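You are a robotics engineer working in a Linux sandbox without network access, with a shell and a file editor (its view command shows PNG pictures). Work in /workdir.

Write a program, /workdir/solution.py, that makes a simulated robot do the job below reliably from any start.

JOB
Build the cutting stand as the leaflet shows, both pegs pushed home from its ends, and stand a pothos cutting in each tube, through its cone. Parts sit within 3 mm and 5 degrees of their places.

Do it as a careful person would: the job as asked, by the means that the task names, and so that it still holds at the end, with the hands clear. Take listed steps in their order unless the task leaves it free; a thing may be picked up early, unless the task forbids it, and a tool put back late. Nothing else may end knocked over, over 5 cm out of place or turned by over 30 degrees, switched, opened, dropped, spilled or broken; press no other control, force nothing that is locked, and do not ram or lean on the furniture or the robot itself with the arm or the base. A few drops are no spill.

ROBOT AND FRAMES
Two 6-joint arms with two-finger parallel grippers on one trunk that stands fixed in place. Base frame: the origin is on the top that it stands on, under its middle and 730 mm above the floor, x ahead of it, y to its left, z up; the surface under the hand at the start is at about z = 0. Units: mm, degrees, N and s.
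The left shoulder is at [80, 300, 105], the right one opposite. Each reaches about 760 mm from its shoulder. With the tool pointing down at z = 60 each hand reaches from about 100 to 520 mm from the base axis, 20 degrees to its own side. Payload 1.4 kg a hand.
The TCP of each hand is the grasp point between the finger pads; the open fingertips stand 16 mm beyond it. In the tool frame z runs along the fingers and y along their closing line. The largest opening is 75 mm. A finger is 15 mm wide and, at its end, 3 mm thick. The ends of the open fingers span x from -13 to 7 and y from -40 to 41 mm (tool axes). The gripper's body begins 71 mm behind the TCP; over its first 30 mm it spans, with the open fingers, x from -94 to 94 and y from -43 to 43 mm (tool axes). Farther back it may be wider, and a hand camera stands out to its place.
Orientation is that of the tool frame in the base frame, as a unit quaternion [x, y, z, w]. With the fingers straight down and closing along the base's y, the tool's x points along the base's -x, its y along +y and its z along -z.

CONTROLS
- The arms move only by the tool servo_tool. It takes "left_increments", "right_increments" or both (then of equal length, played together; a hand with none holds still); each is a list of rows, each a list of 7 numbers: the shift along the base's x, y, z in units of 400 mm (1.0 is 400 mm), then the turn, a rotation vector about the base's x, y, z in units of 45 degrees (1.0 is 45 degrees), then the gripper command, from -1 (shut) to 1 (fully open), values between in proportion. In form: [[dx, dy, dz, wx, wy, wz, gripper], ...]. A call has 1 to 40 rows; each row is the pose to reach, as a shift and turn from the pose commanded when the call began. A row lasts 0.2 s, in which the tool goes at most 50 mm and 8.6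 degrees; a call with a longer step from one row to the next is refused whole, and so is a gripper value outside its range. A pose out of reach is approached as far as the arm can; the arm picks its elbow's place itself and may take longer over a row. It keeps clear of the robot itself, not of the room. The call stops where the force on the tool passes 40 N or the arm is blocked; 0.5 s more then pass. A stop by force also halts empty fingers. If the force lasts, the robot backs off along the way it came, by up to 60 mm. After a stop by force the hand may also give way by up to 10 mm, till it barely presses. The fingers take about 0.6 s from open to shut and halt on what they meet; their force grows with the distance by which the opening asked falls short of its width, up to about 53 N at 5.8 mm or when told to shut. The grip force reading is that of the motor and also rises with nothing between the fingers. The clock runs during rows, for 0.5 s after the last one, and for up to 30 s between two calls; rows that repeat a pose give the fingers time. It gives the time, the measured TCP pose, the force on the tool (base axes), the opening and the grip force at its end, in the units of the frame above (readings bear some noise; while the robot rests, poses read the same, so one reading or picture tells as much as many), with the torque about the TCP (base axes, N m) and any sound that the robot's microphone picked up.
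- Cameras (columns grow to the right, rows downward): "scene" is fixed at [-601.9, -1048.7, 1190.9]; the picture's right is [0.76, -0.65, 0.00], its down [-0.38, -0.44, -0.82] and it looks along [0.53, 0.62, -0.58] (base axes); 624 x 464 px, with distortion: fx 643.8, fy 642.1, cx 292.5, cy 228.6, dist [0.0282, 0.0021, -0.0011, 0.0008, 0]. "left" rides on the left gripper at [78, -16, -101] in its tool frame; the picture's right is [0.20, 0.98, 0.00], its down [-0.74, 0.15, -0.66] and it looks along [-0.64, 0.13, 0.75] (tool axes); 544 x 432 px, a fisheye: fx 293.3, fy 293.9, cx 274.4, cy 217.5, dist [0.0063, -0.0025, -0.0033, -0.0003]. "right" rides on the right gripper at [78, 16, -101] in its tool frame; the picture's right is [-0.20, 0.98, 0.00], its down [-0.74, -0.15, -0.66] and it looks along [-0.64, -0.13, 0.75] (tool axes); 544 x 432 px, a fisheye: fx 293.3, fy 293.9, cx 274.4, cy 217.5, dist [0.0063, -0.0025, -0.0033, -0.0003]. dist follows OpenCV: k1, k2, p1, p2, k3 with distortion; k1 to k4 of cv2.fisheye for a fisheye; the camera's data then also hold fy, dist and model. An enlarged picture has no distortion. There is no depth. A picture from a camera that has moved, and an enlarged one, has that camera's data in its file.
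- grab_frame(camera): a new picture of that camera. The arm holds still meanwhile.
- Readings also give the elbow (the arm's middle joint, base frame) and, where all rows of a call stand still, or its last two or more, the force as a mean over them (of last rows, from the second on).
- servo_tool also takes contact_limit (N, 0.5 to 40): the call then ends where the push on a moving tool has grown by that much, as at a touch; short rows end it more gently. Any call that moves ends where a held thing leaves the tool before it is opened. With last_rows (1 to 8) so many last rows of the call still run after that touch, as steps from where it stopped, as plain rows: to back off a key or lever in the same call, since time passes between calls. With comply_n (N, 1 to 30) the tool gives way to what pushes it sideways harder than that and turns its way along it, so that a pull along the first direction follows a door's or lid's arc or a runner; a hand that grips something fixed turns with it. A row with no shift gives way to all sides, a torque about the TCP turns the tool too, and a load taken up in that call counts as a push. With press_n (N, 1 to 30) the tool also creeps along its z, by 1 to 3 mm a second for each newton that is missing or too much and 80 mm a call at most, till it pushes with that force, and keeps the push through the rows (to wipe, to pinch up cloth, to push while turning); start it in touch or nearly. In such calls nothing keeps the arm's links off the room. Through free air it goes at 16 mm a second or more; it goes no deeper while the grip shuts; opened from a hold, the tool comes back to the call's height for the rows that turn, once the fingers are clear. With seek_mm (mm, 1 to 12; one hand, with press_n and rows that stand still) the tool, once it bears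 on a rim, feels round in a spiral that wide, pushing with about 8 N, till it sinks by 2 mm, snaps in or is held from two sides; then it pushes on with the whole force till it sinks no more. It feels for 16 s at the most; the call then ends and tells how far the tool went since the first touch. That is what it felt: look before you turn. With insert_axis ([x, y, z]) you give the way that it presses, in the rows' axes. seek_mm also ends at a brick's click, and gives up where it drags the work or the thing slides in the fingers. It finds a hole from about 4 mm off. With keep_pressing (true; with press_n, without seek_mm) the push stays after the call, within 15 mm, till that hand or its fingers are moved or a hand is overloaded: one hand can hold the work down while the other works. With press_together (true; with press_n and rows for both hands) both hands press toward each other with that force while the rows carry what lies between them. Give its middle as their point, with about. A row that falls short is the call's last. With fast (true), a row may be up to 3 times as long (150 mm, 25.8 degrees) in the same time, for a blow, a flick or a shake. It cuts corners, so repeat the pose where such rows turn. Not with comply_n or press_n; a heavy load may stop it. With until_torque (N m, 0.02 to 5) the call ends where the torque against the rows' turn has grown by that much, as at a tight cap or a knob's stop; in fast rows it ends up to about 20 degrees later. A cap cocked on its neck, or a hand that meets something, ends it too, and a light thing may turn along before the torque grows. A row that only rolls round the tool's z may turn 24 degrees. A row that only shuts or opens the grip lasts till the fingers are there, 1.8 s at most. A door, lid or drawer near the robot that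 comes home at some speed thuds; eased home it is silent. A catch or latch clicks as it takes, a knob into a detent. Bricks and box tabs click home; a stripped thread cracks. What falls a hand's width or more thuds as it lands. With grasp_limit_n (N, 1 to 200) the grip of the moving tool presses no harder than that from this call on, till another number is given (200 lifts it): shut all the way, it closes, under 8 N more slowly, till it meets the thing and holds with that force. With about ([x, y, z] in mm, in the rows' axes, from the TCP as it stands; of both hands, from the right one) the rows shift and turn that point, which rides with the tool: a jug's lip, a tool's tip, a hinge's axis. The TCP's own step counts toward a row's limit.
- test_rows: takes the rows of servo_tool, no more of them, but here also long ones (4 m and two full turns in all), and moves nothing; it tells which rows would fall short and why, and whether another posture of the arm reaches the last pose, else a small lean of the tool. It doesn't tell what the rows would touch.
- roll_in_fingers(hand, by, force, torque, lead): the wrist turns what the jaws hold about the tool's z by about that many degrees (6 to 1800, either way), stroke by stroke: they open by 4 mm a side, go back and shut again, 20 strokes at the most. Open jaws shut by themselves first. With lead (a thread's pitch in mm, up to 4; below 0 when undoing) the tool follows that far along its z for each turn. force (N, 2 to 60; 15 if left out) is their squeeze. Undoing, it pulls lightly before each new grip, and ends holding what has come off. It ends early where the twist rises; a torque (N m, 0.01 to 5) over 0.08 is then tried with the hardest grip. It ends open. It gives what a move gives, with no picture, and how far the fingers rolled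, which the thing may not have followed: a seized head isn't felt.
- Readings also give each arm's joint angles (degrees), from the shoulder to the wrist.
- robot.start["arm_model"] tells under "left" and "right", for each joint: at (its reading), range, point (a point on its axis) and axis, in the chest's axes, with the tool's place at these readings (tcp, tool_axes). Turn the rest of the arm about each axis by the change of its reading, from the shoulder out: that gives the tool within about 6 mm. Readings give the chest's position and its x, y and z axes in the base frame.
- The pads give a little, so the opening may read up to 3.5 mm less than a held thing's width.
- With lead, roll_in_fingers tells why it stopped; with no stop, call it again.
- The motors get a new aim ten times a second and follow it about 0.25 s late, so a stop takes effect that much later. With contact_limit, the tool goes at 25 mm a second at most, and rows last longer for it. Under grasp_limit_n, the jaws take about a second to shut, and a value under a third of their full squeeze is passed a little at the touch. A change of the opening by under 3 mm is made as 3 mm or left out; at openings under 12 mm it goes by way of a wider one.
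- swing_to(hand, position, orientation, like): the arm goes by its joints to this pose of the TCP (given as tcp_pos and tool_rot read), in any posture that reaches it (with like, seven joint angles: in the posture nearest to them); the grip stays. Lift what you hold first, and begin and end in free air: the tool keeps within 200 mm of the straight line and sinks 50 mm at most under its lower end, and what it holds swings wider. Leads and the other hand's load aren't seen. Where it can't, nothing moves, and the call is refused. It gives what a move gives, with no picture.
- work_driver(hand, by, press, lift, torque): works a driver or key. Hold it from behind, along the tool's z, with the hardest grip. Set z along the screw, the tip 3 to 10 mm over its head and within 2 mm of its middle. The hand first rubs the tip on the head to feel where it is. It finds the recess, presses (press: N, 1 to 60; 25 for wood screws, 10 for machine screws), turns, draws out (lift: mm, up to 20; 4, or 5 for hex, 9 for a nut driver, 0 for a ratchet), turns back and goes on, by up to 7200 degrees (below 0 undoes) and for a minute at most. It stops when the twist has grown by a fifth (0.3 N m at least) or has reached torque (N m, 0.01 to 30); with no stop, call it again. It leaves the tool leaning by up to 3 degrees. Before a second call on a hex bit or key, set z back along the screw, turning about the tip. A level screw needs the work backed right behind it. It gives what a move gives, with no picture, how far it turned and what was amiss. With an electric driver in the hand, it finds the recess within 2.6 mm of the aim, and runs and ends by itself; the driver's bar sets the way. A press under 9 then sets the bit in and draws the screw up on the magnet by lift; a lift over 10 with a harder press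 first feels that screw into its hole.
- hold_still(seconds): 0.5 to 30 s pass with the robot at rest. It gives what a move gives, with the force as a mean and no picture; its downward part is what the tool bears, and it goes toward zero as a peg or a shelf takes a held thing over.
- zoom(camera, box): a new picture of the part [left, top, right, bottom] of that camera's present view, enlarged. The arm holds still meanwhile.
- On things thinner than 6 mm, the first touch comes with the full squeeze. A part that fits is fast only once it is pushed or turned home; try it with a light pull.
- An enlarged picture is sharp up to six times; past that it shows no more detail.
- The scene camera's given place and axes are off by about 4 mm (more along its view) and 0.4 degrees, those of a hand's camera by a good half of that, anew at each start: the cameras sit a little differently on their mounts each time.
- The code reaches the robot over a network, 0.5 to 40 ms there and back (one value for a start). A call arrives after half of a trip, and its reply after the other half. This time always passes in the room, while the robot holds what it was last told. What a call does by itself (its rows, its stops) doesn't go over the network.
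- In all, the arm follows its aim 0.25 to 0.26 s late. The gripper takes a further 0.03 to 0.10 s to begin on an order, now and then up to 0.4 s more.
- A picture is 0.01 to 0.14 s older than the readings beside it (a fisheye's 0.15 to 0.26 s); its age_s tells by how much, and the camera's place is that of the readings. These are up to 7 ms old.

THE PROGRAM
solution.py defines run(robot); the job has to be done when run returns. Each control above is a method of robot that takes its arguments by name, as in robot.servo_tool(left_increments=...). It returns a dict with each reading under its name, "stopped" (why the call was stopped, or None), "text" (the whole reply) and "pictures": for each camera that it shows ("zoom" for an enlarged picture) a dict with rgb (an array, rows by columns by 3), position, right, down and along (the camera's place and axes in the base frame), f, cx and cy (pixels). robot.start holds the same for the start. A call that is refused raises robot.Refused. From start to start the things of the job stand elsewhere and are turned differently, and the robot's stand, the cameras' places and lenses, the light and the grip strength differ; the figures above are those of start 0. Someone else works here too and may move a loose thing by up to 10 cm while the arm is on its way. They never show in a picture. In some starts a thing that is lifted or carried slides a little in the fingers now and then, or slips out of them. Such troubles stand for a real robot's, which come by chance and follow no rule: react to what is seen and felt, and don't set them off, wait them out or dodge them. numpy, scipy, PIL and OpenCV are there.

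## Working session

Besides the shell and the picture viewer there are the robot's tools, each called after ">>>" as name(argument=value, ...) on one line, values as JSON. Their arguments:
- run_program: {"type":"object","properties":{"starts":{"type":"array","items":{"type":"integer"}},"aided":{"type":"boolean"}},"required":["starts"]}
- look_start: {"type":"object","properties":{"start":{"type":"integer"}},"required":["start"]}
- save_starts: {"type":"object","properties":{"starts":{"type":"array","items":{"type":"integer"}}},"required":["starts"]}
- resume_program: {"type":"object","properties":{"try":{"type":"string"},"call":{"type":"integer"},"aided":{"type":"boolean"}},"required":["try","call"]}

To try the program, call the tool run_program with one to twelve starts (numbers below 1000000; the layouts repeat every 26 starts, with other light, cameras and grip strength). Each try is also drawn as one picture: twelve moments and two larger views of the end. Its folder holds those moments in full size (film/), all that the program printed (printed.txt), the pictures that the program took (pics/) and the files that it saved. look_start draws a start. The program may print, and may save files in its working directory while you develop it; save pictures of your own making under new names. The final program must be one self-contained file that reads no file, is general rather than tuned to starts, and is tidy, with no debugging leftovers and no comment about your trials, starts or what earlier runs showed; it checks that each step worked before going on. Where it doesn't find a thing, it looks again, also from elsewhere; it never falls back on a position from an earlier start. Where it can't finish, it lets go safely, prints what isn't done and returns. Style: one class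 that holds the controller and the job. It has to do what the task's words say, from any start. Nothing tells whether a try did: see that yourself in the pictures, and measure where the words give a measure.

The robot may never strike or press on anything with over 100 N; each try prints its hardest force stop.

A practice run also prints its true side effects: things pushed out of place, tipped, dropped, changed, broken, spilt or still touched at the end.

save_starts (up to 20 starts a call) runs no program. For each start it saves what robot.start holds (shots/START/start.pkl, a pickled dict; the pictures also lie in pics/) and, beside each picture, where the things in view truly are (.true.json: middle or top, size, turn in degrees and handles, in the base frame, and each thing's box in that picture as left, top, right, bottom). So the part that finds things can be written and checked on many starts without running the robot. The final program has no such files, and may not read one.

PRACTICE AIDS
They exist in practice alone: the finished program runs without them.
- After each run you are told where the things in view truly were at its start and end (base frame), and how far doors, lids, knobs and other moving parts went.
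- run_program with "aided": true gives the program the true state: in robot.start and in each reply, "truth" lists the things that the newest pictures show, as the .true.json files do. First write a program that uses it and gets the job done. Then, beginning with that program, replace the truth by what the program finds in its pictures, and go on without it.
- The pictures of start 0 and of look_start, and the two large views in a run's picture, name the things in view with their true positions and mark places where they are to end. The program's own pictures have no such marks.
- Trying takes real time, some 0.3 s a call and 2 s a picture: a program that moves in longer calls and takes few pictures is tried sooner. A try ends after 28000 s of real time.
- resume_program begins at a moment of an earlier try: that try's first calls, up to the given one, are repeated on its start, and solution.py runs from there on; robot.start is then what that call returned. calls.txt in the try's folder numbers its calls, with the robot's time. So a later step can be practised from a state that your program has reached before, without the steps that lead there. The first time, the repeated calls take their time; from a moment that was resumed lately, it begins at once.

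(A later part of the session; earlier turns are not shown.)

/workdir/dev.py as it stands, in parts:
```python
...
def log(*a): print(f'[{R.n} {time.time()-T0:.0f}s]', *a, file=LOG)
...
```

```bash
cd /workdir; for s in 55 53; do echo "--- $s"; grep -E "===|FAILED|REFUSED" runs/026_start$s/log.txt | cut -c1-210 | grep -vE "SEATED" | head -12; done; cat sheet.py
```

```text
--- 55
[178 352s] === missing [] cpu 54.844880119
[179 367s] === take upright8 (508.0,-605.6,7.1 yaw -86.5 tilt 0.0) right[0] cost 3.4 seat 172 tcp [ 0.  0. 66.] lean 50 a [-41.  37.  79.  25. -32. -33.]
[212 458s] === take upright7 (504.4,-545.7,7.1 yaw -86.5 tilt 0.0) right[0] cost 3.0 seat -172 tcp [ 0.  0. 66.] lean 40 a [-34.  33.  81.  34. -22. -30.]
[240 550s] === TROUBLE the upright cannot be seen in the hand ['g', 'mount', 'sight_seat']
[253 590s] set_down === upright7 LOST host None (295.1,-573.6,0.0 yaw -164.7 tilt 0.0)
[500 998s] === TROUBLE the upright cannot be found ['g', 'find_lost']
[749 1422s] === TROUBLE the upright cannot be found ['g', 'find_lost']
[1000 1827s] === TROUBLE the upright cannot be found ['g', 'find_lost']
[1247 2255s] === TROUBLE the upright cannot be found ['g', 'find_lost']
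[1500 2633s] === TROUBLE the upright cannot be found ['g', 'find_lost']
[1747 3033s] === TROUBLE the upright cannot be found ['g', 'find_lost']
[1997 3402s] === TROUBLE the upright cannot be found ['g', 'find_lost']
--- 53
[263 515s] === missing ['tube'] cpu 73.763670517
[264 520s] === take upright8 (601.0,-176.3,6.9 yaw -100.1 tilt 0.0) right[0] cost 3.4 seat 172 tcp [ 0.  0. 66.] lean 50 a [18. 35. 83. 16. 21. 19.]
[297 607s] === take upright7 (611.6,-117.3,6.9 yaw -100.1 tilt 0.0) left[0] cost 5.6 seat -172 tcp [  0.   0. 100.] lean 70 a [-43.  61.  43.  10. -31. -13.]
[331 704s] === take rail5 (292.1,148.8,0.1 yaw -95.5 tilt 0.1) left[0] cost 5.1 seat 0 tcp [ 2.  0. 20.] lean 12 a [-46.  19. 111.  59.  -9.  49.]
[379 862s] === take peg14 (304.2,-118.9,0.0 yaw -18.7 tilt 0.0) right[0] cost 5.2 seat 174 tcp [-20.   0.  20.] lean 28 a [ 46.   3. 127.  38.  25.  62.]
[409 944s] mount === peg14 loose host board (433.8,-46.5,101.2 yaw 92.2 tilt 0.3)
[428 985s] === take peg15 (207.6,293.3,0.1 yaw 88.1 tilt 0.0) left[0] cost 7.5 seat -174 tcp [-15.   0.  18.] lean 7 a [-30. -16. 145.  55.  -6.  62.]
[459 1075s] mount === peg15 loose host board (419.6,328.6,103.0 yaw -87.9 tilt 0.5)
[478 1120s] === take plate9 (587.9,-250.2,11.9 yaw -100.1 tilt 0.0) right[0] cost 4.7 seat 0 tcp [-0. -6. 28.] lean 60 a [ 10.  27. 111. -16.  17.  11.]
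[499 1165s] === TROUBLE the plate slipped out of the right hand ['g', 'mount', 'feel_in', 'line_up', 'g', 'settle', 'wiggle', 'command', 'lose']
[519 1209s] find_lost === board1 loose host None (426.8,136.9,0.3 yaw -87.8 tilt 0.3)
[562 1294s] find_lost === plate9 loose host None (544.8,190.2,21.5 yaw 89.6 tilt 113.0)
import sys,glob,cv2,numpy as np
d=sorted(glob.glob(f'/workdir/runs/*{sys.argv[1]}'))[-1];size=int(sys.argv[2]);F=[]
for a in sys.argv[3:]:
    r=[int(x) for x in a.split('-')]
    for n in range(r[0],r[-1]+1): F+=glob.glob(f'{d}/v{n:03d}_*.jpg')
I=[cv2.resize(cv2.imread(f),(size,size),interpolation=cv2.INTER_AREA) for f in F];c=min(len(I),1650//size)
while len(I)%c: I.append(I[0]*0)
cv2.imwrite('/workdir/tmp/o.png',np.vstack([np.hstack(I[i:i+c]) for i in range(0,len(I),c)]))
```

```bash
cd /workdir; show(){ awk -v a=$2 -v b=$3 '{n=substr($1,2)+0} n>=a && n<=b' runs/026_start$1/log.txt | cut -c1-${4:-190}; }; show 61 580 617; show 61 775 830; echo; show 56 715 740
```

```text
[580 1429s] fit_cutting 4 pic 98 score 0.87 [ 0.5 -0.3 -0.7 -0.4 -0.6 -2.4] (372.2,184.8,2.2 yaw 135.2 tilt 84.4)
[580 1430s] === take cutting22 (372.2,184.8,2.7 yaw 135.2 tilt 84.4) left[0] cost 3.4 RELAY (434.2,550.2,5.8 yaw -149.8 tilt 83.0) tcp [ -5.   0. 145.] lean 60 a [ 11.   9. 120.  52.  24.  9
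[581 1433s] set_fingers left 22 -> 22.1 force 0.1
[584 1440s] settle False [-0.2  0.8  1.3] rot [-0.3  0.1 -0. ]
[585 1442s] fit_cutting 6 pic 99 score 0.89 [ 0.7 -0.5 -0.4 -0.  -0.1 -0.3] (372.7,184.6,1.9 yaw 132.7 tilt 84.3)
[587 1445s] settle True [ 0.1 -0.2  0.8] rot [-0.2  0.1 -0. ]
[591 1452s] settle False [-1.  -0.3  0.3] rot [-0.2  0.1 -0.1]
[592 1453s] set_fingers left 4.5 -> 4.9 force 3.2
[594 1456s] fit_cutting 1 pic 100 score 0.50 [ 0.1 -0.  -3.4 -0.1 -4.  -6.4] (373.3,180.4,43.0 yaw 41.0 tilt 88.3)
[596 1465s] fit_cutting 1 pic 101 score 0.50 [ 0.  -0.  -0.6 -0.  -0.5 -0.3] (435.3,552.5,34.6 yaw -149.1 tilt 83.5)
[598 1471s] settle True [ 0.4 -1.9 -0.4] rot [ 0.3  0.6 -0.1]
[601 1475s] set_fingers left 22 -> 21.7 force 0.0
[603 1478s] settle True [ 0.7  0.7 -0.3] rot [ 0.2 -0.2  0.1]
[603 1478s] set_down === cutting22 LOST host None (434.2,550.2,5.8 yaw -92.8 tilt 83.0)
[604 1478s] CHECKPOINT tube call 604 61_1404.4
[617 1493s] fit_cutting 4 pic 105 score 0.90 [14.6 11.7  1.7 11.9  4.1 40.4] (453.6,534.0,4.0 yaw -38.8 tilt 91.4)
[617 1493s] find_lost === cutting22 loose host None (453.6,534.0,6.6 yaw -38.8 tilt 91.4)
[786 1896s] fit_cutting 4 pic 139 score 0.93 [ 1.3  0.6 -0.4  0.2  0.9 -3.5] (242.6,8.7,2.7 yaw 122.7 tilt 84.3)
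[786 1897s] === take cutting21 (242.6,8.7,2.7 yaw 122.7 tilt 84.3) right[0] cost 4.4 seat 108 tcp [ -4.   1. 142.] lean 90 a [ 78.  45.  67.  57.  11. -27.]
[787 1900s] set_fingers right 22 -> 21.1 force 0.0
[791 1913s] settle True [0.  0.3 0.2] rot [ 0.1 -0.1  0.2]
[792 1914s] fit_cutting 6 pic 140 score 0.95 [-0.  -0.2 -0.1  0.  -0.  -0.2] (242.8,8.6,2.7 yaw 121.2 tilt 84.3)
[796 1924s] settle False [-0.4  1.2  1.2] rot [0.3 0.  0.3]
[799 1930s] settle True [-0.2  0.9  0.2] rot [0.1 0.  0. ]
[801 1934s] set_fingers right 4.5 -> 4.5 force 3.0
[802 1935s] REPLY servo_tool tcp [163.7, 580.1, 388.8] [207.2, 144.6, 21.4] {} stopped in row 1 (right hand): the held thing left the tool; the commanded pose is now the measured one ['stopp
[802 1935s] === TROUBLE the right arm was stopped: stopped in row 1 (right hand): the held thing left the tool; the commanded pose is now the measured one ['take', 'take', 'let_go', 'command
[803 1937s] CHECKPOINT cutting call 803 61_1886.2
[816 1978s] fit_cutting 4 pic 144 score 0.33 [-14.1 -35.5  52.7  -2.3 -14.9   4.5] (265.6,72.1,0.4 yaw 122.3 tilt 69.3)

[725 1751s] fit_cutting 4 pic 124 score 0.91 [-1.2  2.7 -0.2  0.1 -1.  -6.9] (245.8,167.8,3.4 yaw 102.5 tilt 84.2)
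[725 1754s] === take cutting20 (245.8,167.8,3.4 yaw 102.5 tilt 84.2) left[0] cost 3.2 seat 36 tcp [ -4.  -0. 142.] lean 90 a [ 11. -22. 146.  57.  -6. -91.]
[726 1756s] set_fingers left 22 -> 21.8 force 0.1
[728 1761s] settle False [-1.7 -1.1  1. ] rot [0.6 0.5 0. ]
[729 1762s] fit_cutting 6 pic 125 score 0.93 [ 0.  -0.5 -0.2 -0.1  0.3  1.2] (246.4,167.7,3.8 yaw 114.7 tilt 84.6)
[732 1768s] settle True [0.7 0.5 0.6] rot [ 0.2 -0.2  0.1]
[735 1774s] settle True [-0.  -0.2  0. ] rot [ 0.1  0.  -0. ]
[736 1776s] REPLY servo_tool tcp [230.0, 312.7, 22.5] [168.6, -592.1, 398.0] {'grasp_limit_n': 200} stopped in row 4 (left hand): the held thing left the tool; the commanded pose is now the 
[736 1776s] === TROUBLE the left arm was stopped: stopped in row 4 (left hand): the held thing left the tool; the commanded pose is now the measured one ['take', 'take', 'g', 'set_fingers', 
[737 1777s] CHECKPOINT cutting call 737 56_1729.5
```

```bash
cd /workdir; show(){ awk -v a=$2 -v b=$3 '{n=substr($1,2)+0} n>=a && n<=b' runs/026_start$1/log.txt | cut -c1-${4:-170}; }; show 56 737 752 | grep -v CHECK; show 56 788 802| grep -v -E "CHECK|settle"; show 56 876 1004| grep -v -E "CHECK|settle"; ls runs/026_start56 | grep -v -E "^[vk][0-9]"; sed -n '733,738p' runs/026_start56/calls.txt
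```

```text
[750 1805s] fit_cutting 4 pic 129 score 0.19 [ 6.  14.3  4.2 -4.1  2.2 24.1] (237.4,170.6,0.0 yaw -172.1 tilt 85.9)
[788 1873s] === take cutting23 (484.8,61.8,2.7 yaw 57.9 tilt 79.1) left[1] cost 8.5 RELAY (195.1,-159.9,5.0 yaw 177.3 tilt 90.0) tcp [-13.   8. 164.] lean 60 a [-54.  18.
[789 1875s] set_fingers left 15 -> 15.5 force 0.1
[792 1883s] fit_cutting 6 pic 138 score 0.91 [ 2.3  1.2 -0.3 -0.5  1.2  7.8] (485.1,61.8,1.9 yaw 59.6 tilt 80.3)
[800 1902s] REPLY servo_tool tcp [364.7, 158.7, 41.0] [171.8, -595.9, 392.3] {'grasp_limit_n': 200} stopped in row 1 (left hand): the held thing left the tool; the comman
[800 1902s] === TROUBLE the left arm was stopped: stopped in row 1 (left hand): the held thing left the tool; the commanded pose is now the measured one ['take', 'take', 
[876 2032s] fit_cutting 4 pic 158 score 0.94 [ -5.7  19.2  -4.   -2.2  -5.  -40.9] (244.9,358.5,2.9 yaw -118.5 tilt 80.0)
[876 2034s] === take cutting21 (244.9,358.5,2.9 yaw -118.5 tilt 80.0) left[0] cost 2.9 seat -36 tcp [ -2.  -3. 142.] lean 90 a [-15.   5. 123.  38.  -9.  25.]
[877 2036s] set_fingers left 22 -> 21.8 force 0.0
[880 2043s] fit_cutting 6 pic 159 score 0.94 [-0.1 -0.1  0.1 -0.  -0.  -0.7] (244.9,358.4,3.0 yaw -118.7 tilt 80.0)
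[886 2056s] set_fingers left 4.5 -> 4.3 force 3.4
[888 2058s] set_fingers left 22 -> 22.3 force 0.0
[890 2062s] === TROUBLE the fingers missed the cutting ['take', 'take']
[904 2082s] fit_cutting 4 pic 163 score 0.93 [-0.7  2.1  0.1  0.7 -1.2 -9.9] (246.4,359.2,0.3 yaw -120.3 tilt 78.6)
[904 2082s] find_lost === cutting21 loose host None (246.4,359.2,2.7 yaw -120.3 tilt 78.6)
[905 2084s] === take cutting23 (232.0,155.2,5.4 yaw 95.2 tilt 91.0) left[0] cost 7.4 seat 108 tcp [-11.   8. 130.] lean 90 a [-21.  28.  97.  58.   1. -25.]
[906 2085s] set_fingers left 22 -> 22.3 force 0.1
[909 2092s] fit_cutting 6 pic 164 score 0.96 [ 1.4 -0.7 -0.1 -0.  -0.   0.1] (231.9,155.5,3.8 yaw 95.1 tilt 90.9)
[919 2114s] set_fingers left 4.5 -> 4.1 force 4.1
[921 2116s] set_fingers left 22 -> 22.1 force 0.1
[923 2120s] === TROUBLE the fingers missed the cutting ['take', 'take']
[937 2140s] fit_cutting 4 pic 168 score 0.95 [-0.2 -1.   0.2  0.7 -0.3 -0.4] (232.1,155.7,5.0 yaw 94.6 tilt 91.1)
[937 2140s] find_lost === cutting23 loose host None (232.1,155.7,5.7 yaw 94.6 tilt 91.1)
[938 2143s] === take cutting21 (246.4,359.2,2.7 yaw -120.3 tilt 78.6) left[0] cost 3.8 seat -36 tcp [ -4.  -8. 144.] lean 75 a [-17.  16. 109.  54. -15.  19.]
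[939 2144s] set_fingers left 22 -> 22.1 force 0.0
[942 2150s] fit_cutting 6 pic 169 score 0.94 [ 1.9  1.9 -0.6  0.   0.2  2.2] (246.3,359.3,0.2 yaw -119.9 tilt 78.7)
[950 2165s] set_fingers left 4.5 -> 4.9 force 1.5
[952 2168s] fit_cutting 1 pic 170 score 0.48 [ 0.  -0.   0.  -0.  -0.1 -2. ] (245.4,358.6,32.6 yaw -121.4 tilt 78.9)
[955 2178s] fit_cutting 1 pic 171 score 0.31 [ 0.  0.  0.  0.  0. -0.] (395.3,-68.6,152.0 yaw -113.1 tilt 0.1)
[956 2179s] fit_cutting 1 pic 172 score 0.31 [ 0.  0.  0. -0. -0.  0.] (395.3,-68.6,152.0 yaw -113.0 tilt 0.1)
[967 2210s] locate stand 3 pic 175 share 0.64 n 1051 moved [-1.2 -0.4  0.   0.1  0.1 -0.3] (394.3,-102.1,0.0 yaw -90.7 tilt 0.1)
[967 2210s] fit_cutting 3 pic 178 score 0.68 [  7.4   5.3   2.4  -0.6   2.8 -31.8] (395.2,-66.1,153.4 yaw -144.7 tilt 2.9)
[972 2231s] left_to_go 2.9 [  0.7  -0.2   2.9   0.1   0.  -33.7] F [-0.2, 0.6, 1.5] w 4.7
[973 2235s] left_to_go 0.8 [  0.8  -1.4   0.8  -0.    0.  -34.2] F [0.0, 0.4, -0.6] w 4.7
[975 2239s] fit_cutting 1 pic 179 score 0.31 [ 0. -0.  0.  0. -0. -0.] (395.0,-67.4,25.3 yaw -145.3 tilt 0.2)
[975 2239s] left_to_go 2.2 [  1.2   0.3   2.2   0.2  -0.1 -34.1] F [-0.2, 0.2, -0.6] w 4.7
[977 2242s] set_fingers left 22 -> 21.8 force 0.1
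[979 2245s] mount === cutting21 LOST host board (394.7,-66.1,23.1 yaw -111.2 tilt 0.1)
[993 2265s] locate stand 4 pic 183 share 0.55 n 2135 moved [ 1.9  0.4  0.2 -0.1  0.1  0.2] (394.7,-104.0,0.2 yaw -90.5 tilt 0.1)
[993 2266s] fit_cutting 4 pic 187 score 0.55 [ 2.6 -2.  -2.7 -0.6 -0.6 -0.1] (402.5,-68.4,20.5 yaw -85.3 tilt 2.6)
[993 2266s] fit_cutting 4 pic 191 score 0.55 [ 0.6  2.8 -2.4  2.6 -2.3  0.1] (400.8,-67.8,20.8 yaw -86.5 tilt 2.0)
[993 2266s] fit_cutting 4 pic 195 score 0.55 [-0.6  3.2 -2.4  2.9 -0.2  1.3] (400.8,-67.9,20.8 yaw -88.9 tilt 2.0)
[1004 2290s] locate stand 3 pic 198 share 0.77 n 2288 moved [-0.1 -0.  -0.2  0.  -0.1  0. ] (394.6,-103.9,0.0 yaw -90.5 tilt 0.0)
[1004 2290s] find_lost === board1 loose host None (394.6,-103.9,0.0 yaw -90.5 tilt 0.0)
calls.txt
film
film.png
log.txt
map.png
pics
printed.txt
solution.py
survey.pkl
733 1719.1 s servo_tool
734 1723.0 s servo_tool
735 1727.0 s servo_tool
736 1728.5 s servo_tool
737 1729.5 s hold_still
738 1733.1 s servo_tool
```

```bash
cd /workdir; python3 sheet.py 026_start61 400 99-101 140-144
```

```text
(no output)
```

View /workdir/tmp/o.png

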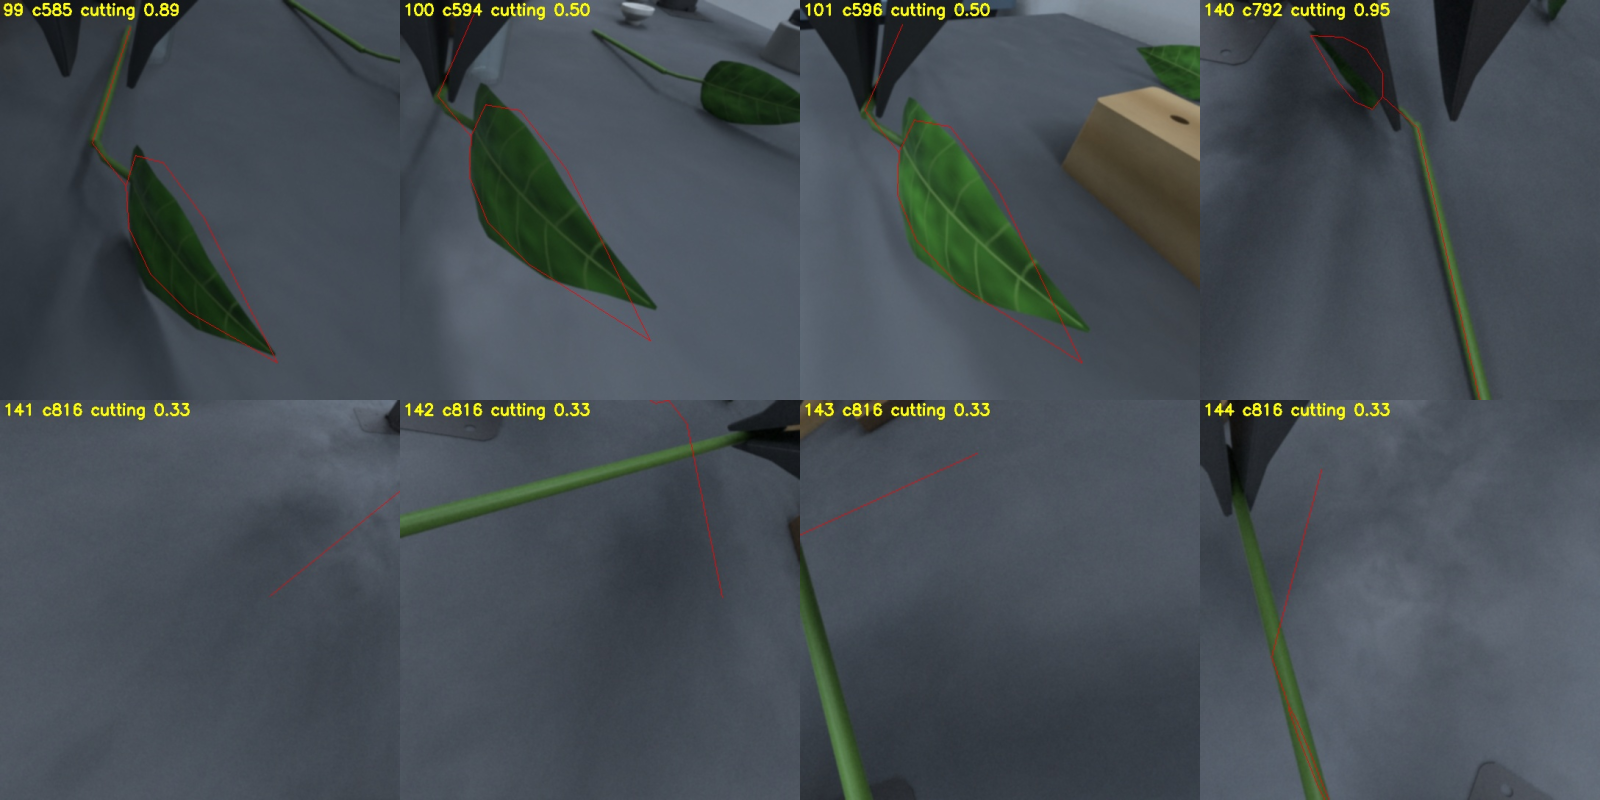

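```bash
cd /workdir; python3 sheet.py 026_start56 400 170 176-178 184-187
```

```text
(no output)
```

View /workdir/tmp/o.png

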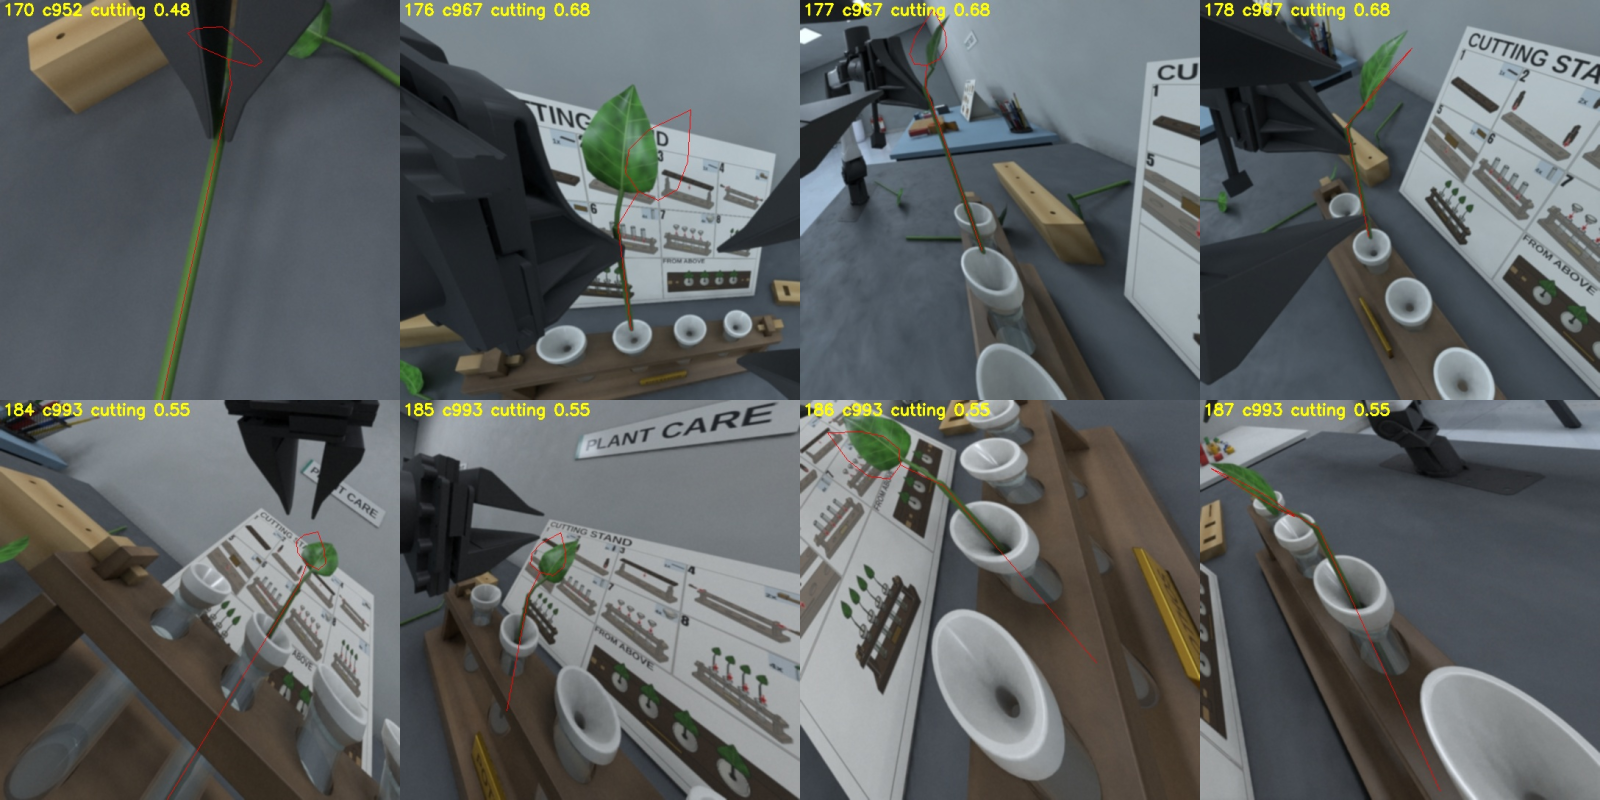

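```bash
cd /workdir; grep -E "===|FAILED|REFUSED|REPLY" runs/026_start59/log.txt | grep -v SEATED | grep -vE "take (upright|rail|peg|plate|cone)|mount === peg" | cut -c1-190 | head -32
```

```text
[186 355s] === missing [] cpu 58.46950573
[312 718s] === take cutting20 (387.5,237.4,27.6 yaw -14.4 tilt 86.7) left[1] cost 12.0 RELAY (89.4,667.8,5.0 yaw 78.3 tilt 90.0) tcp [-11.   8.  35.] lean 90 a [ 19.  20. 170. -81.  35. -76.
[338 787s] set_down === cutting20 LOST host None (89.4,667.8,5.0 yaw 78.3 tilt 90.0)
[352 804s] find_lost === cutting20 loose host None (88.4,669.9,8.6 yaw 79.3 tilt 92.1)
[487 1177s] === take tube16 (145.9,95.4,0.1 yaw -0.0 tilt 0.0) right[0] cost 3.5 seat 108 tcp [ -1.  -2. 102.] lean 30 a [ 78.  11. 100.  39.   1.   3.]
[508 1227s] REPLY servo_tool tcp [166.5, 593.8, 381.1] [415.8, -54.8, 231.6] {} stopped in row 16 (right hand): the held thing left the tool; the commanded pose is now the measured one ['sto
[509 1229s] === TROUBLE the tube slipped out of the right hand ['g', 'mount', 'lower_in', 'line_up', 'g', 'settle', 'wiggle', 'command', 'lose']
[529 1267s] find_lost === board1 loose host None (405.9,52.9,0.3 yaw -89.8 tilt 0.1)
[727 1669s] find_lost === tube16 loose host None (102.3,100.9,15.9 yaw -98.7 tilt 89.8)
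[728 1671s] === take tube17 (578.4,304.0,-0.1 yaw -0.0 tilt 0.1) left[0] cost 3.9 seat 36 tcp [ -3.   0. 102.] lean 40 a [ 0. 28. 81. 31.  0.  0.]
[760 1740s] === take tube19 (317.9,471.7,0.0 yaw 0.0 tilt 0.0) left[0] cost 3.4 seat -36 tcp [ -2.  -1. 102.] lean 30 a [ 34. -10. 121.  39.   2.   4.]
[795 1823s] === take tube18 (200.1,533.4,0.3 yaw 0.0 tilt 0.1) left[0] cost 3.4 seat -108 tcp [ -1.  -2. 102.] lean 30 a [ 58. -18. 127.  41.  -1.  -1.]
[828 1954s] === take tube16 (102.3,100.9,15.9 yaw -98.7 tilt 89.8) right[1] cost 21.3 RELAY (263.3,-411.0,0.0 yaw 2.9 tilt 0.0) tcp [-7.  2. 97.] lean 80 a [ 77.  12. 115.  42. -16.   2.]
[853 2033s] set_down === tube16 loose host None (264.6,-411.4,0.0 yaw 32.9 tilt 0.2)
[854 2034s] === take tube16 (264.6,-411.4,0.0 yaw 32.9 tilt 0.2) right[0] cost 4.2 seat 108 tcp [ -1.   2. 102.] lean 30 a [-25. -26. 132.  46.   9.  15.]
[1027 2412s] === take cutting23 (408.1,396.8,3.0 yaw 89.7 tilt 79.8) right[0] cost 4.6 seat 108 tcp [ -9.   6. 142.] lean 90 a [ 76.  73.  50. -18.  -6. -80.]
[1046 2451s] REPLY servo_tool tcp [165.4, 589.0, 386.4] [274.7, 417.0, 116.1] {} stopped in row 3 (right hand): the held thing left the tool; the commanded pose is now the measured one ['sto
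[1047 2452s] === TROUBLE the cutting slipped out of the right hand ['g', 'mount', 'sight_seat', 'go_to', 'g', 'go', 'follow', 'command', 'lose']
[1099 2523s] find_lost === cutting23 loose host None (460.5,418.1,2.7 yaw 80.7 tilt 79.7)
[1124 2552s] === take cutting21 (654.7,580.4,2.7 yaw -85.9 tilt 84.6) left[1] cost 8.9 seat -36 tcp [-15.  -3. 164.] lean 60 a [ 17.  42.  72.  39.  -7. -45.]
[1141 2578s] === TROUBLE the fingers missed the cutting ['take', 'take']
[1156 2595s] find_lost === cutting21 loose host None (664.8,571.6,5.7 yaw -36.6 tilt 91.1)
[1157 2597s] === take cutting20 (88.4,669.9,8.6 yaw 79.3 tilt 92.1) left[0] cost 5.5 seat -108 tcp [ -9.  10. 142.] lean 90 a [56. 30. 91. 59. -2. 69.]
[1189 2653s] === TROUBLE the cutting cannot be seen in the hand ['g', 'mount', 'sight_seat']
[1199 2672s] set_down === cutting20 LOST host None (88.4,669.9,8.6 yaw 79.3 tilt 92.1)
[1213 2689s] find_lost === cutting20 loose host None (89.0,673.3,6.9 yaw 74.7 tilt 91.5)
[1214 2691s] === take cutting23 (460.5,418.1,2.7 yaw 80.7 tilt 79.7) right[0] cost 5.8 seat 108 tcp [ -3.  -7. 142.] lean 90 a [ 66.  77.  43. -12. -28. -87.]
[1245 2748s] === TROUBLE the cutting cannot be seen in the hand ['g', 'mount', 'sight_seat']
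[1257 2769s] set_down === cutting23 LOST host None (460.5,418.1,2.7 yaw 80.7 tilt 79.7)
[1273 2813s] find_lost === cutting23 loose host None (457.8,446.8,2.7 yaw 84.2 tilt 79.4)
[1274 2815s] === take cutting20 (89.0,673.3,6.9 yaw 74.7 tilt 91.5) left[0] cost 6.4 seat -108 tcp [-10.   9. 142.] lean 90 a [56. 28. 95. 58. -2. 73.]
[1290 2841s] === TROUBLE the fingers missed the cutting ['take', 'take']
```

```bash
cd /workdir; cat > lg.sh <<'EOF'
#!/bin/bash
# lg.sh RUN_start from to [width] [exclude-regex]
awk -v a=$2 -v b=$3 '{n=substr($1,2)+0} n>=a && n<=b' /workdir/runs/$1/log.txt | grep -v -E "CHECKPOINT|${5:-^$}" | sed -E 's/^\[([0-9]+) [0-9]+s\]/\1/; s/  +/ /g' | cut -c1-${4:-150}
EOF
chmod +x lg.sh; ./lg.sh 026_start59 1290 1440 170 "settle" | head -40
```

```text
1290 === TROUBLE the fingers missed the cutting ['take', 'take']
1304 fit_cutting 4 pic 267 score 0.93 [ 0.9 -0.6 0.4 0.5 -0.3 -4. ] (89.8,674.3,5.8 yaw 74.3 tilt 91.5)
1304 find_lost === cutting20 loose host None (89.8,674.3,6.9 yaw 74.3 tilt 91.5)
1305 === take cutting23 (457.8,446.8,2.7 yaw 84.2 tilt 79.4) left[0] cost 7.2 seat 108 tcp [ 8. -4. 135.] lean 60 a [ 35. 8. 118. 43. 21. 22.]
1306 set_fingers left 22 -> 22.4 force 0.1
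1309 fit_cutting 6 pic 268 score 0.95 [-0.4 1.1 -0.3 0.1 0.9 9.8] (457.7,446.4,0.7 yaw 86.5 tilt 78.7)
1314 set_fingers left 4.5 -> 4.8 force 0.5
1316 fit_cutting 1 pic 269 score 0.55 [ 0.1 -0. 4.3 0. 0.2 6.9] (452.8,444.4,33.9 yaw 85.4 tilt 78.7)
1320 fit_cutting 1 pic 270 score 0.31 [-0. 0. -0. -0. -0. -0.] (406.2,-51.3,153.1 yaw -131.9 tilt 0.7)
1321 fit_cutting 1 pic 271 score 0.31 [-0. 0. 0. -0. -0. -0.] (406.2,-51.3,153.1 yaw -131.9 tilt 0.7)
1332 locate stand 3 pic 274 share 0.14 n 330 moved [-0.3 -0.5 -0. 0. -0. 0. ] (406.0,53.1,-0.0 yaw -89.7 tilt 0.0)
1332 === TROUBLE the stand is not where it was ['g', 'mount', 'sight_seat']
1336 fit_cutting 1 pic 275 score 0.55 [-0.1 0. -0.4 -0. -2.1 -1.3] (459.8,448.3,38.6 yaw 88.4 tilt 81.2)
1341 set_fingers left 22 -> 21.8 force 0.1
1343 set_down === cutting23 LOST host None (457.8,446.8,2.7 yaw 84.2 tilt 79.4)
1354 locate stand 3 pic 278 share 0.21 n 649 moved [-0.2 -0.1 0. 0. 0. 0. ] (406.3,53.1,0.2 yaw -89.7 tilt 0.1)
1378 search k279 7 (array([ 226., -278.]), array([585.5, 383.1]))
1378 locate board 6 pic 279 share 0.76 n 520 moved [-0.4 1.1 -0.3 0.1 0.2 -0.1] (388.1,-16.5,-0.3 yaw -82.1 tilt 0.2)
1387 locate stand 3 pic 282 share 0.30 n 917 moved [ 0.1 1. 0.1 0. -0. -0.2] (389.1,-16.5,-0.1 yaw -82.3 tilt 0.1)
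1417 search k283 16 (array([ 96., -408.]), array([715.5, 513.1]))
```

```bash
cd /workdir; ./lg.sh 026_start59 1214 1290 150 "settle|set_fing" | head -30; ls runs/026_start59/film | head -20
```

```text
1214 === take cutting23 (460.5,418.1,2.7 yaw 80.7 tilt 79.7) right[0] cost 5.8 seat 108 tcp [ -3. -7. 142.] lean 90 a [ 66. 77. 43. -12. -28. -87.]
1220 fit_cutting 6 pic 247 score 0.94 [ 0.1 0.6 -0.2 -0.1 0.7 7.9] (460.6,417.8,1.7 yaw 82.7 tilt 79.2)
1228 fit_cutting 1 pic 248 score 0.29 [ -0.1 -0.1 -2.6 -0.2 0.8 -10.5] (463.8,416.7,28.9 yaw 73.8 tilt 79.8)
1229 fit_cutting 1 pic 249 score 0.42 [ 0.5 0.3 -4.3 -0.3 16.4 26.6] (466.0,382.2,42.6 yaw 77.5 tilt 87.7)
1232 fit_cutting 1 pic 250 score 0.31 [-0. -0. 0. 0. -0. 0.] (405.8,-53.8,152.6 yaw -50.5 tilt 0.2)
1233 fit_cutting 1 pic 251 score 0.31 [-0. 0. -0. 0. 0. 0.] (405.7,-53.8,152.6 yaw -50.5 tilt 0.2)
1245 locate stand 3 pic 254 share 0.68 n 1137 moved [ 0.1 0.4 0.2 -0.1 -0.1 0.1] (406.4,52.9,0.2 yaw -89.7 tilt 0.1)
1245 fit_cutting 3 pic 257 score 0.22 [ -0.3 -2.4 6.2 -1.9 -2.5 -14. ] (413.6,-62.9,159.0 yaw -64.7 tilt 3.2)
1245 === TROUBLE the cutting cannot be seen in the hand ['g', 'mount', 'sight_seat']
1248 fit_cutting 1 pic 258 score 0.31 [ -0.2 -0.2 -1.7 -0.3 0.9 -16.7] (465.9,414.2,42.6 yaw 69.6 tilt 80.1)
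1257 set_down === cutting23 LOST host None (460.5,418.1,2.7 yaw 80.7 tilt 79.7)
1273 fit_cutting 4 pic 262 score 0.94 [14.1 20. 0.7 2.6 -1.8 2.2] (457.8,446.8,0.8 yaw 84.2 tilt 79.4)
1273 find_lost === cutting23 loose host None (457.8,446.8,2.7 yaw 84.2 tilt 79.4)
1274 === take cutting20 (89.0,673.3,6.9 yaw 74.7 tilt 91.5) left[0] cost 6.4 seat -108 tcp [-10. 9. 142.] lean 90 a [56. 28. 95. 58. -2. 73.]
1278 fit_cutting 6 pic 263 score 0.95 [ 1.6 -1.4 0.2 0. -0.1 -0.3] (89.2,673.5,4.8 yaw 74.6 tilt 91.5)
1290 === TROUBLE the fingers missed the cutting ['take', 'take']
00_0s.png
01_108s.png
02_296s.png
03_758s.png
04_1160s.png
05_1764s.png
06_2669s.png
07_3285s.png
08_4050s.png
09_4981s.png
10_6122s.png
11_7318s.png
```

```bash
cd /workdir; python3 sheet.py 026_start59 400 248-249 255-256 259-262 264 272-274
```

```text
(no output)
```

View /workdir/tmp/o.png

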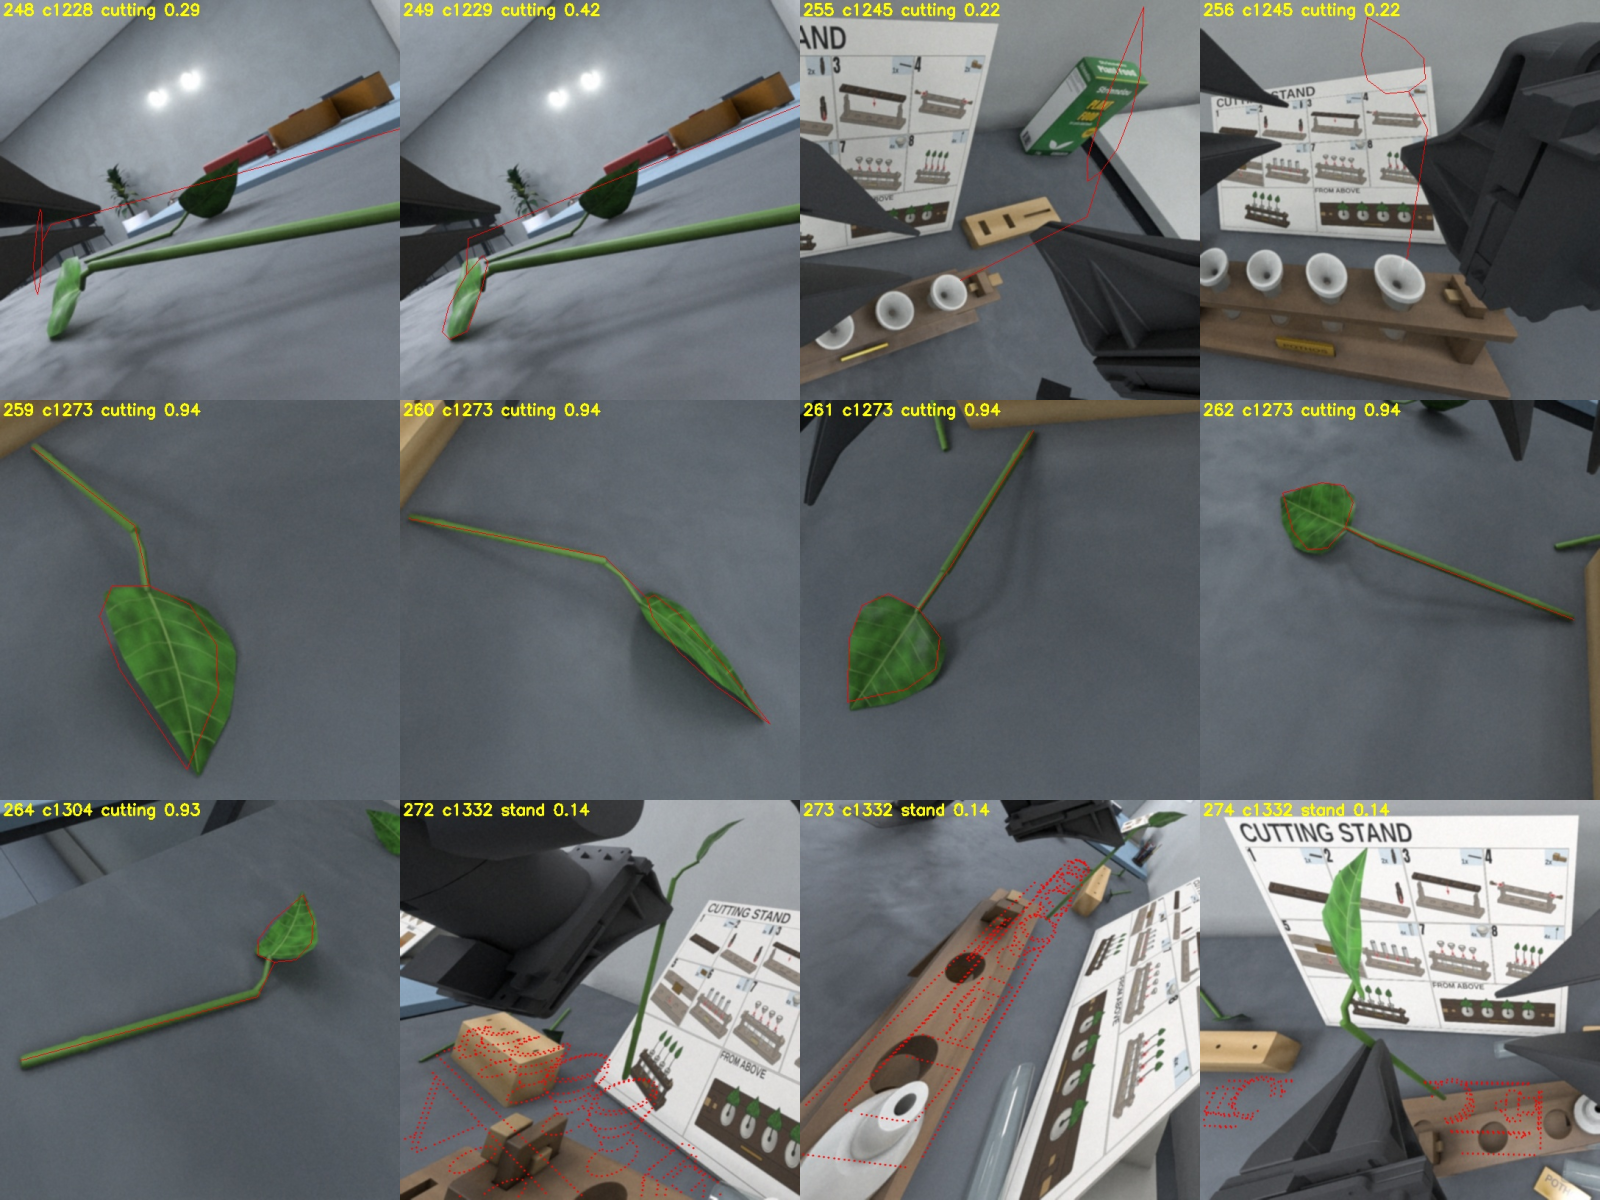

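```bash
cd /workdir; ./lg.sh 026_start55 212 300 150 "settle|set_fing" | head -22; echo; ./lg.sh 026_start60 0 9999 175 "SEATED" | grep -E "===" | sed -n '2,40p' | grep -v "take \(upright\|rail\|peg\)"
```

```text
212 === take upright7 (504.4,-545.7,7.1 yaw -86.5 tilt 0.0) right[0] cost 3.0 seat -172 tcp [ 0. 0. 66.] lean 40 a [-34. 33. 81. 34. -22. -30.]
216 locate upright 1 pic 19 share 0.86 n 226 moved [ 2.9 0.4 0.2 -0.1 -0. 0. ] (505.0,-548.6,7.3 yaw -86.5 tilt 0.1)
224 held pic 20 share 0.51 n 99 slid [-0.5 0.4 0.2 -0.2 -0.5 0.3]
227 held pic 21 share 0.17 n 33 slid [ 0.1 -0.1 -0.1 -0. -0. -0.1]
228 held pic 22 share 0.16 n 32 slid [ 0.2 -0.1 -0. -0. -0. -0.1]
240 locate stand 3 pic 25 share 0.56 n 302 moved [ 0.3 -2.2 -0.3 -0.2 -0.1 0.4] (432.1,-253.4,-0.3 yaw -87.6 tilt 0.2)
240 locate upright 3 pic 28 share 0.15 n 68 moved [-0. 0.1 -0.4 -0.3 0.1 0.2] (456.5,-74.4,72.9 yaw -88.7 tilt 7.4)
240 === TROUBLE the upright cannot be seen in the hand ['g', 'mount', 'sight_seat']
243 held pic 29 share 0.16 n 31 slid [-0.5 -0. -0.5 -0. 0.5 -0. ]
253 locate upright 1 pic 30 share 0.18 n 59 moved [ 1.3 0.1 0.1 -0. -0. -1.5] (293.9,-574.1,0.1 yaw -166.2 tilt 0.0)
253 set_down === upright7 LOST host None (295.1,-573.6,0.0 yaw -164.7 tilt 0.0)
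264 locate upright 3 pic 33 share 0.05 n 55 moved [-0.6 0.1 -0.1 0. -0. 0.2] (295.7,-573.6,-0.1 yaw -164.4 tilt 0.0)
264 locate upright 3 pic 36 share 0.06 n 68 moved [-0.9 -0.8 -0.8 -0.2 0.3 2.4] (295.7,-572.6,-0.8 yaw -162.2 tilt 0.3)
286 search k037 7 (array([ 150., -732.]), array([ 438.8, -416. ]))

195 === take cutting23 (383.4,153.1,27.7 yaw 23.2 tilt 86.6) right[1] cost 12.7 RELAY (113.9,-499.5,5.0 yaw 85.4 tilt 90.0) tcp [-11. 7. 135.] lean 90 a [ 80. 70. 52. -3. 56. 
223 set_down === cutting23 LOST host None (113.9,-499.5,5.0 yaw 85.4 tilt 90.0)
384 find_lost === cutting23 loose host None (392.4,158.0,27.5 yaw 25.8 tilt 86.8)
420 === take cutting23 (392.4,158.0,27.5 yaw 25.8 tilt 86.8) right[1] cost 11.3 RELAY (167.1,-259.9,5.1 yaw 162.0 tilt 90.0) tcp [-11. 8. 135.] lean 90 a [ 79. 69. 55. -7. 53.
437 === TROUBLE the fingers missed the cutting ['take', 'take']
453 find_lost === cutting23 loose host None (418.5,169.1,23.1 yaw 34.1 tilt 85.1)
534 === take cutting23 (418.5,169.1,23.1 yaw 34.1 tilt 85.1) right[1] cost 22.5 RELAY (158.7,231.2,5.0 yaw 9.7 tilt 90.0) tcp [-13. 7. 159.] lean 75 a [ 76. 60. 72. -10. 57. 1
553 === TROUBLE the fingers missed the cutting ['take', 'take']
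569 find_lost === cutting23 loose host None (430.7,168.5,2.7 yaw 47.0 tilt 79.2)
603 mount === peg15 loose host board (366.7,-173.7,101.2 yaw 92.4 tilt 0.2)
654 mount === peg14 LOST host board (347.7,201.8,100.7 yaw -87.5 tilt 0.4)
665 find_lost === peg14 loose host board (347.8,205.8,100.7 yaw -86.4 tilt 0.9)
682 === take plate9 (463.1,-378.0,12.0 yaw -90.7 tilt 0.1) right[0] cost 4.6 seat 0 tcp [-0. -8. 31.] lean 56 a [-15. 3. 139. -17. -11. -8.]
750 === TROUBLE the plate does not go into its seat ['g', 'mount']
764 set_down === plate9 loose host None (305.5,-540.2,0.2 yaw -175.1 tilt 0.1)
765 === take plate9 (305.5,-540.2,0.2 yaw -175.1 tilt 0.1) right[0] cost 5.8 seat 0 tcp [-0. -8. 31.] lean 52 a [-28. -0. 138. 7. 42. 43.]
769 === TROUBLE the plate is not where it was ['take', 'take']
811 find_lost === plate9 loose host None (308.8,-526.6,1.7 yaw -175.9 tilt 91.5)
812 === take plate9 (308.8,-526.6,1.7 yaw -175.9 tilt 91.5) right[1] cost 7.5 RELAY (335.2,-622.4,2.2 yaw 142.1 tilt 90.0) tcp [ -0. -16. 21.] lean 95 a [-47. 27. 97. 55. 3. 3
839 set_down === plate9 loose host None (335.0,-623.8,2.2 yaw 142.2 tilt 90.1)
840 === take plate9 (335.0,-623.8,2.2 yaw 142.2 tilt 90.1) right[1] cost 9.4 RELAY (303.4,-639.1,2.2 yaw 91.8 tilt 90.0) tcp [ -0. -18. 25.] lean 80 a [-61. 46. 68. 71. -9. 66
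854 === TROUBLE the fingers missed the plate ['take', 'take']
896 find_lost === plate9 loose host None (341.4,-663.7,3.2 yaw -32.1 tilt 87.5)
897 === take plate9 (341.4,-663.7,3.2 yaw -32.1 tilt 87.5) right[1] cost 10.6 seat 0 tcp [ -0. -14. 30.] lean 60 a [-33. 42. 81. 57. 28. -92.]
914 === TROUBLE the fingers missed the plate ['take', 'take']
956 find_lost === plate9 loose host None (332.3,-626.1,1.9 yaw -25.0 tilt 90.4)
957 === take plate9 (332.3,-626.1,1.9 yaw -25.0 tilt 90.4) right[1] cost 9.1 RELAY (319.2,-614.8,2.2 yaw -53.8 tilt 90.0) tcp [ 0. 16. 21.] lean 95 a [ -45. 34. 86. 59. 5. -11
975 === TROUBLE the fingers missed the plate ['take', 'take']
1017 find_lost === plate9 loose host None (339.3,-668.1,2.3 yaw -24.3 tilt 87.6)
1018 === take plate9 (339.3,-668.1,2.3 yaw -24.3 tilt 87.6) right[1] cost 10.4 seat 0 tcp [ -0. -16. 31.] lean 60 a [ -34. 36. 91. 48. 28. -101.]
1034 === TROUBLE the fingers missed the plate ['take', 'take']
1045 find_lost === plate9 loose host None (329.2,-666.0,1.9 yaw -20.8 tilt 88.8)
1046 === take plate9 (329.2,-666.0,1.9 yaw -20.8 tilt 88.8) right[1] cost 9.9 seat 0 tcp [ -0. -16. 31.] lean 60 a [ -35. 32. 99. 42. 28. -106.]
1105 === TROUBLE the plate does not go into its seat ['g', 'mount']
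```

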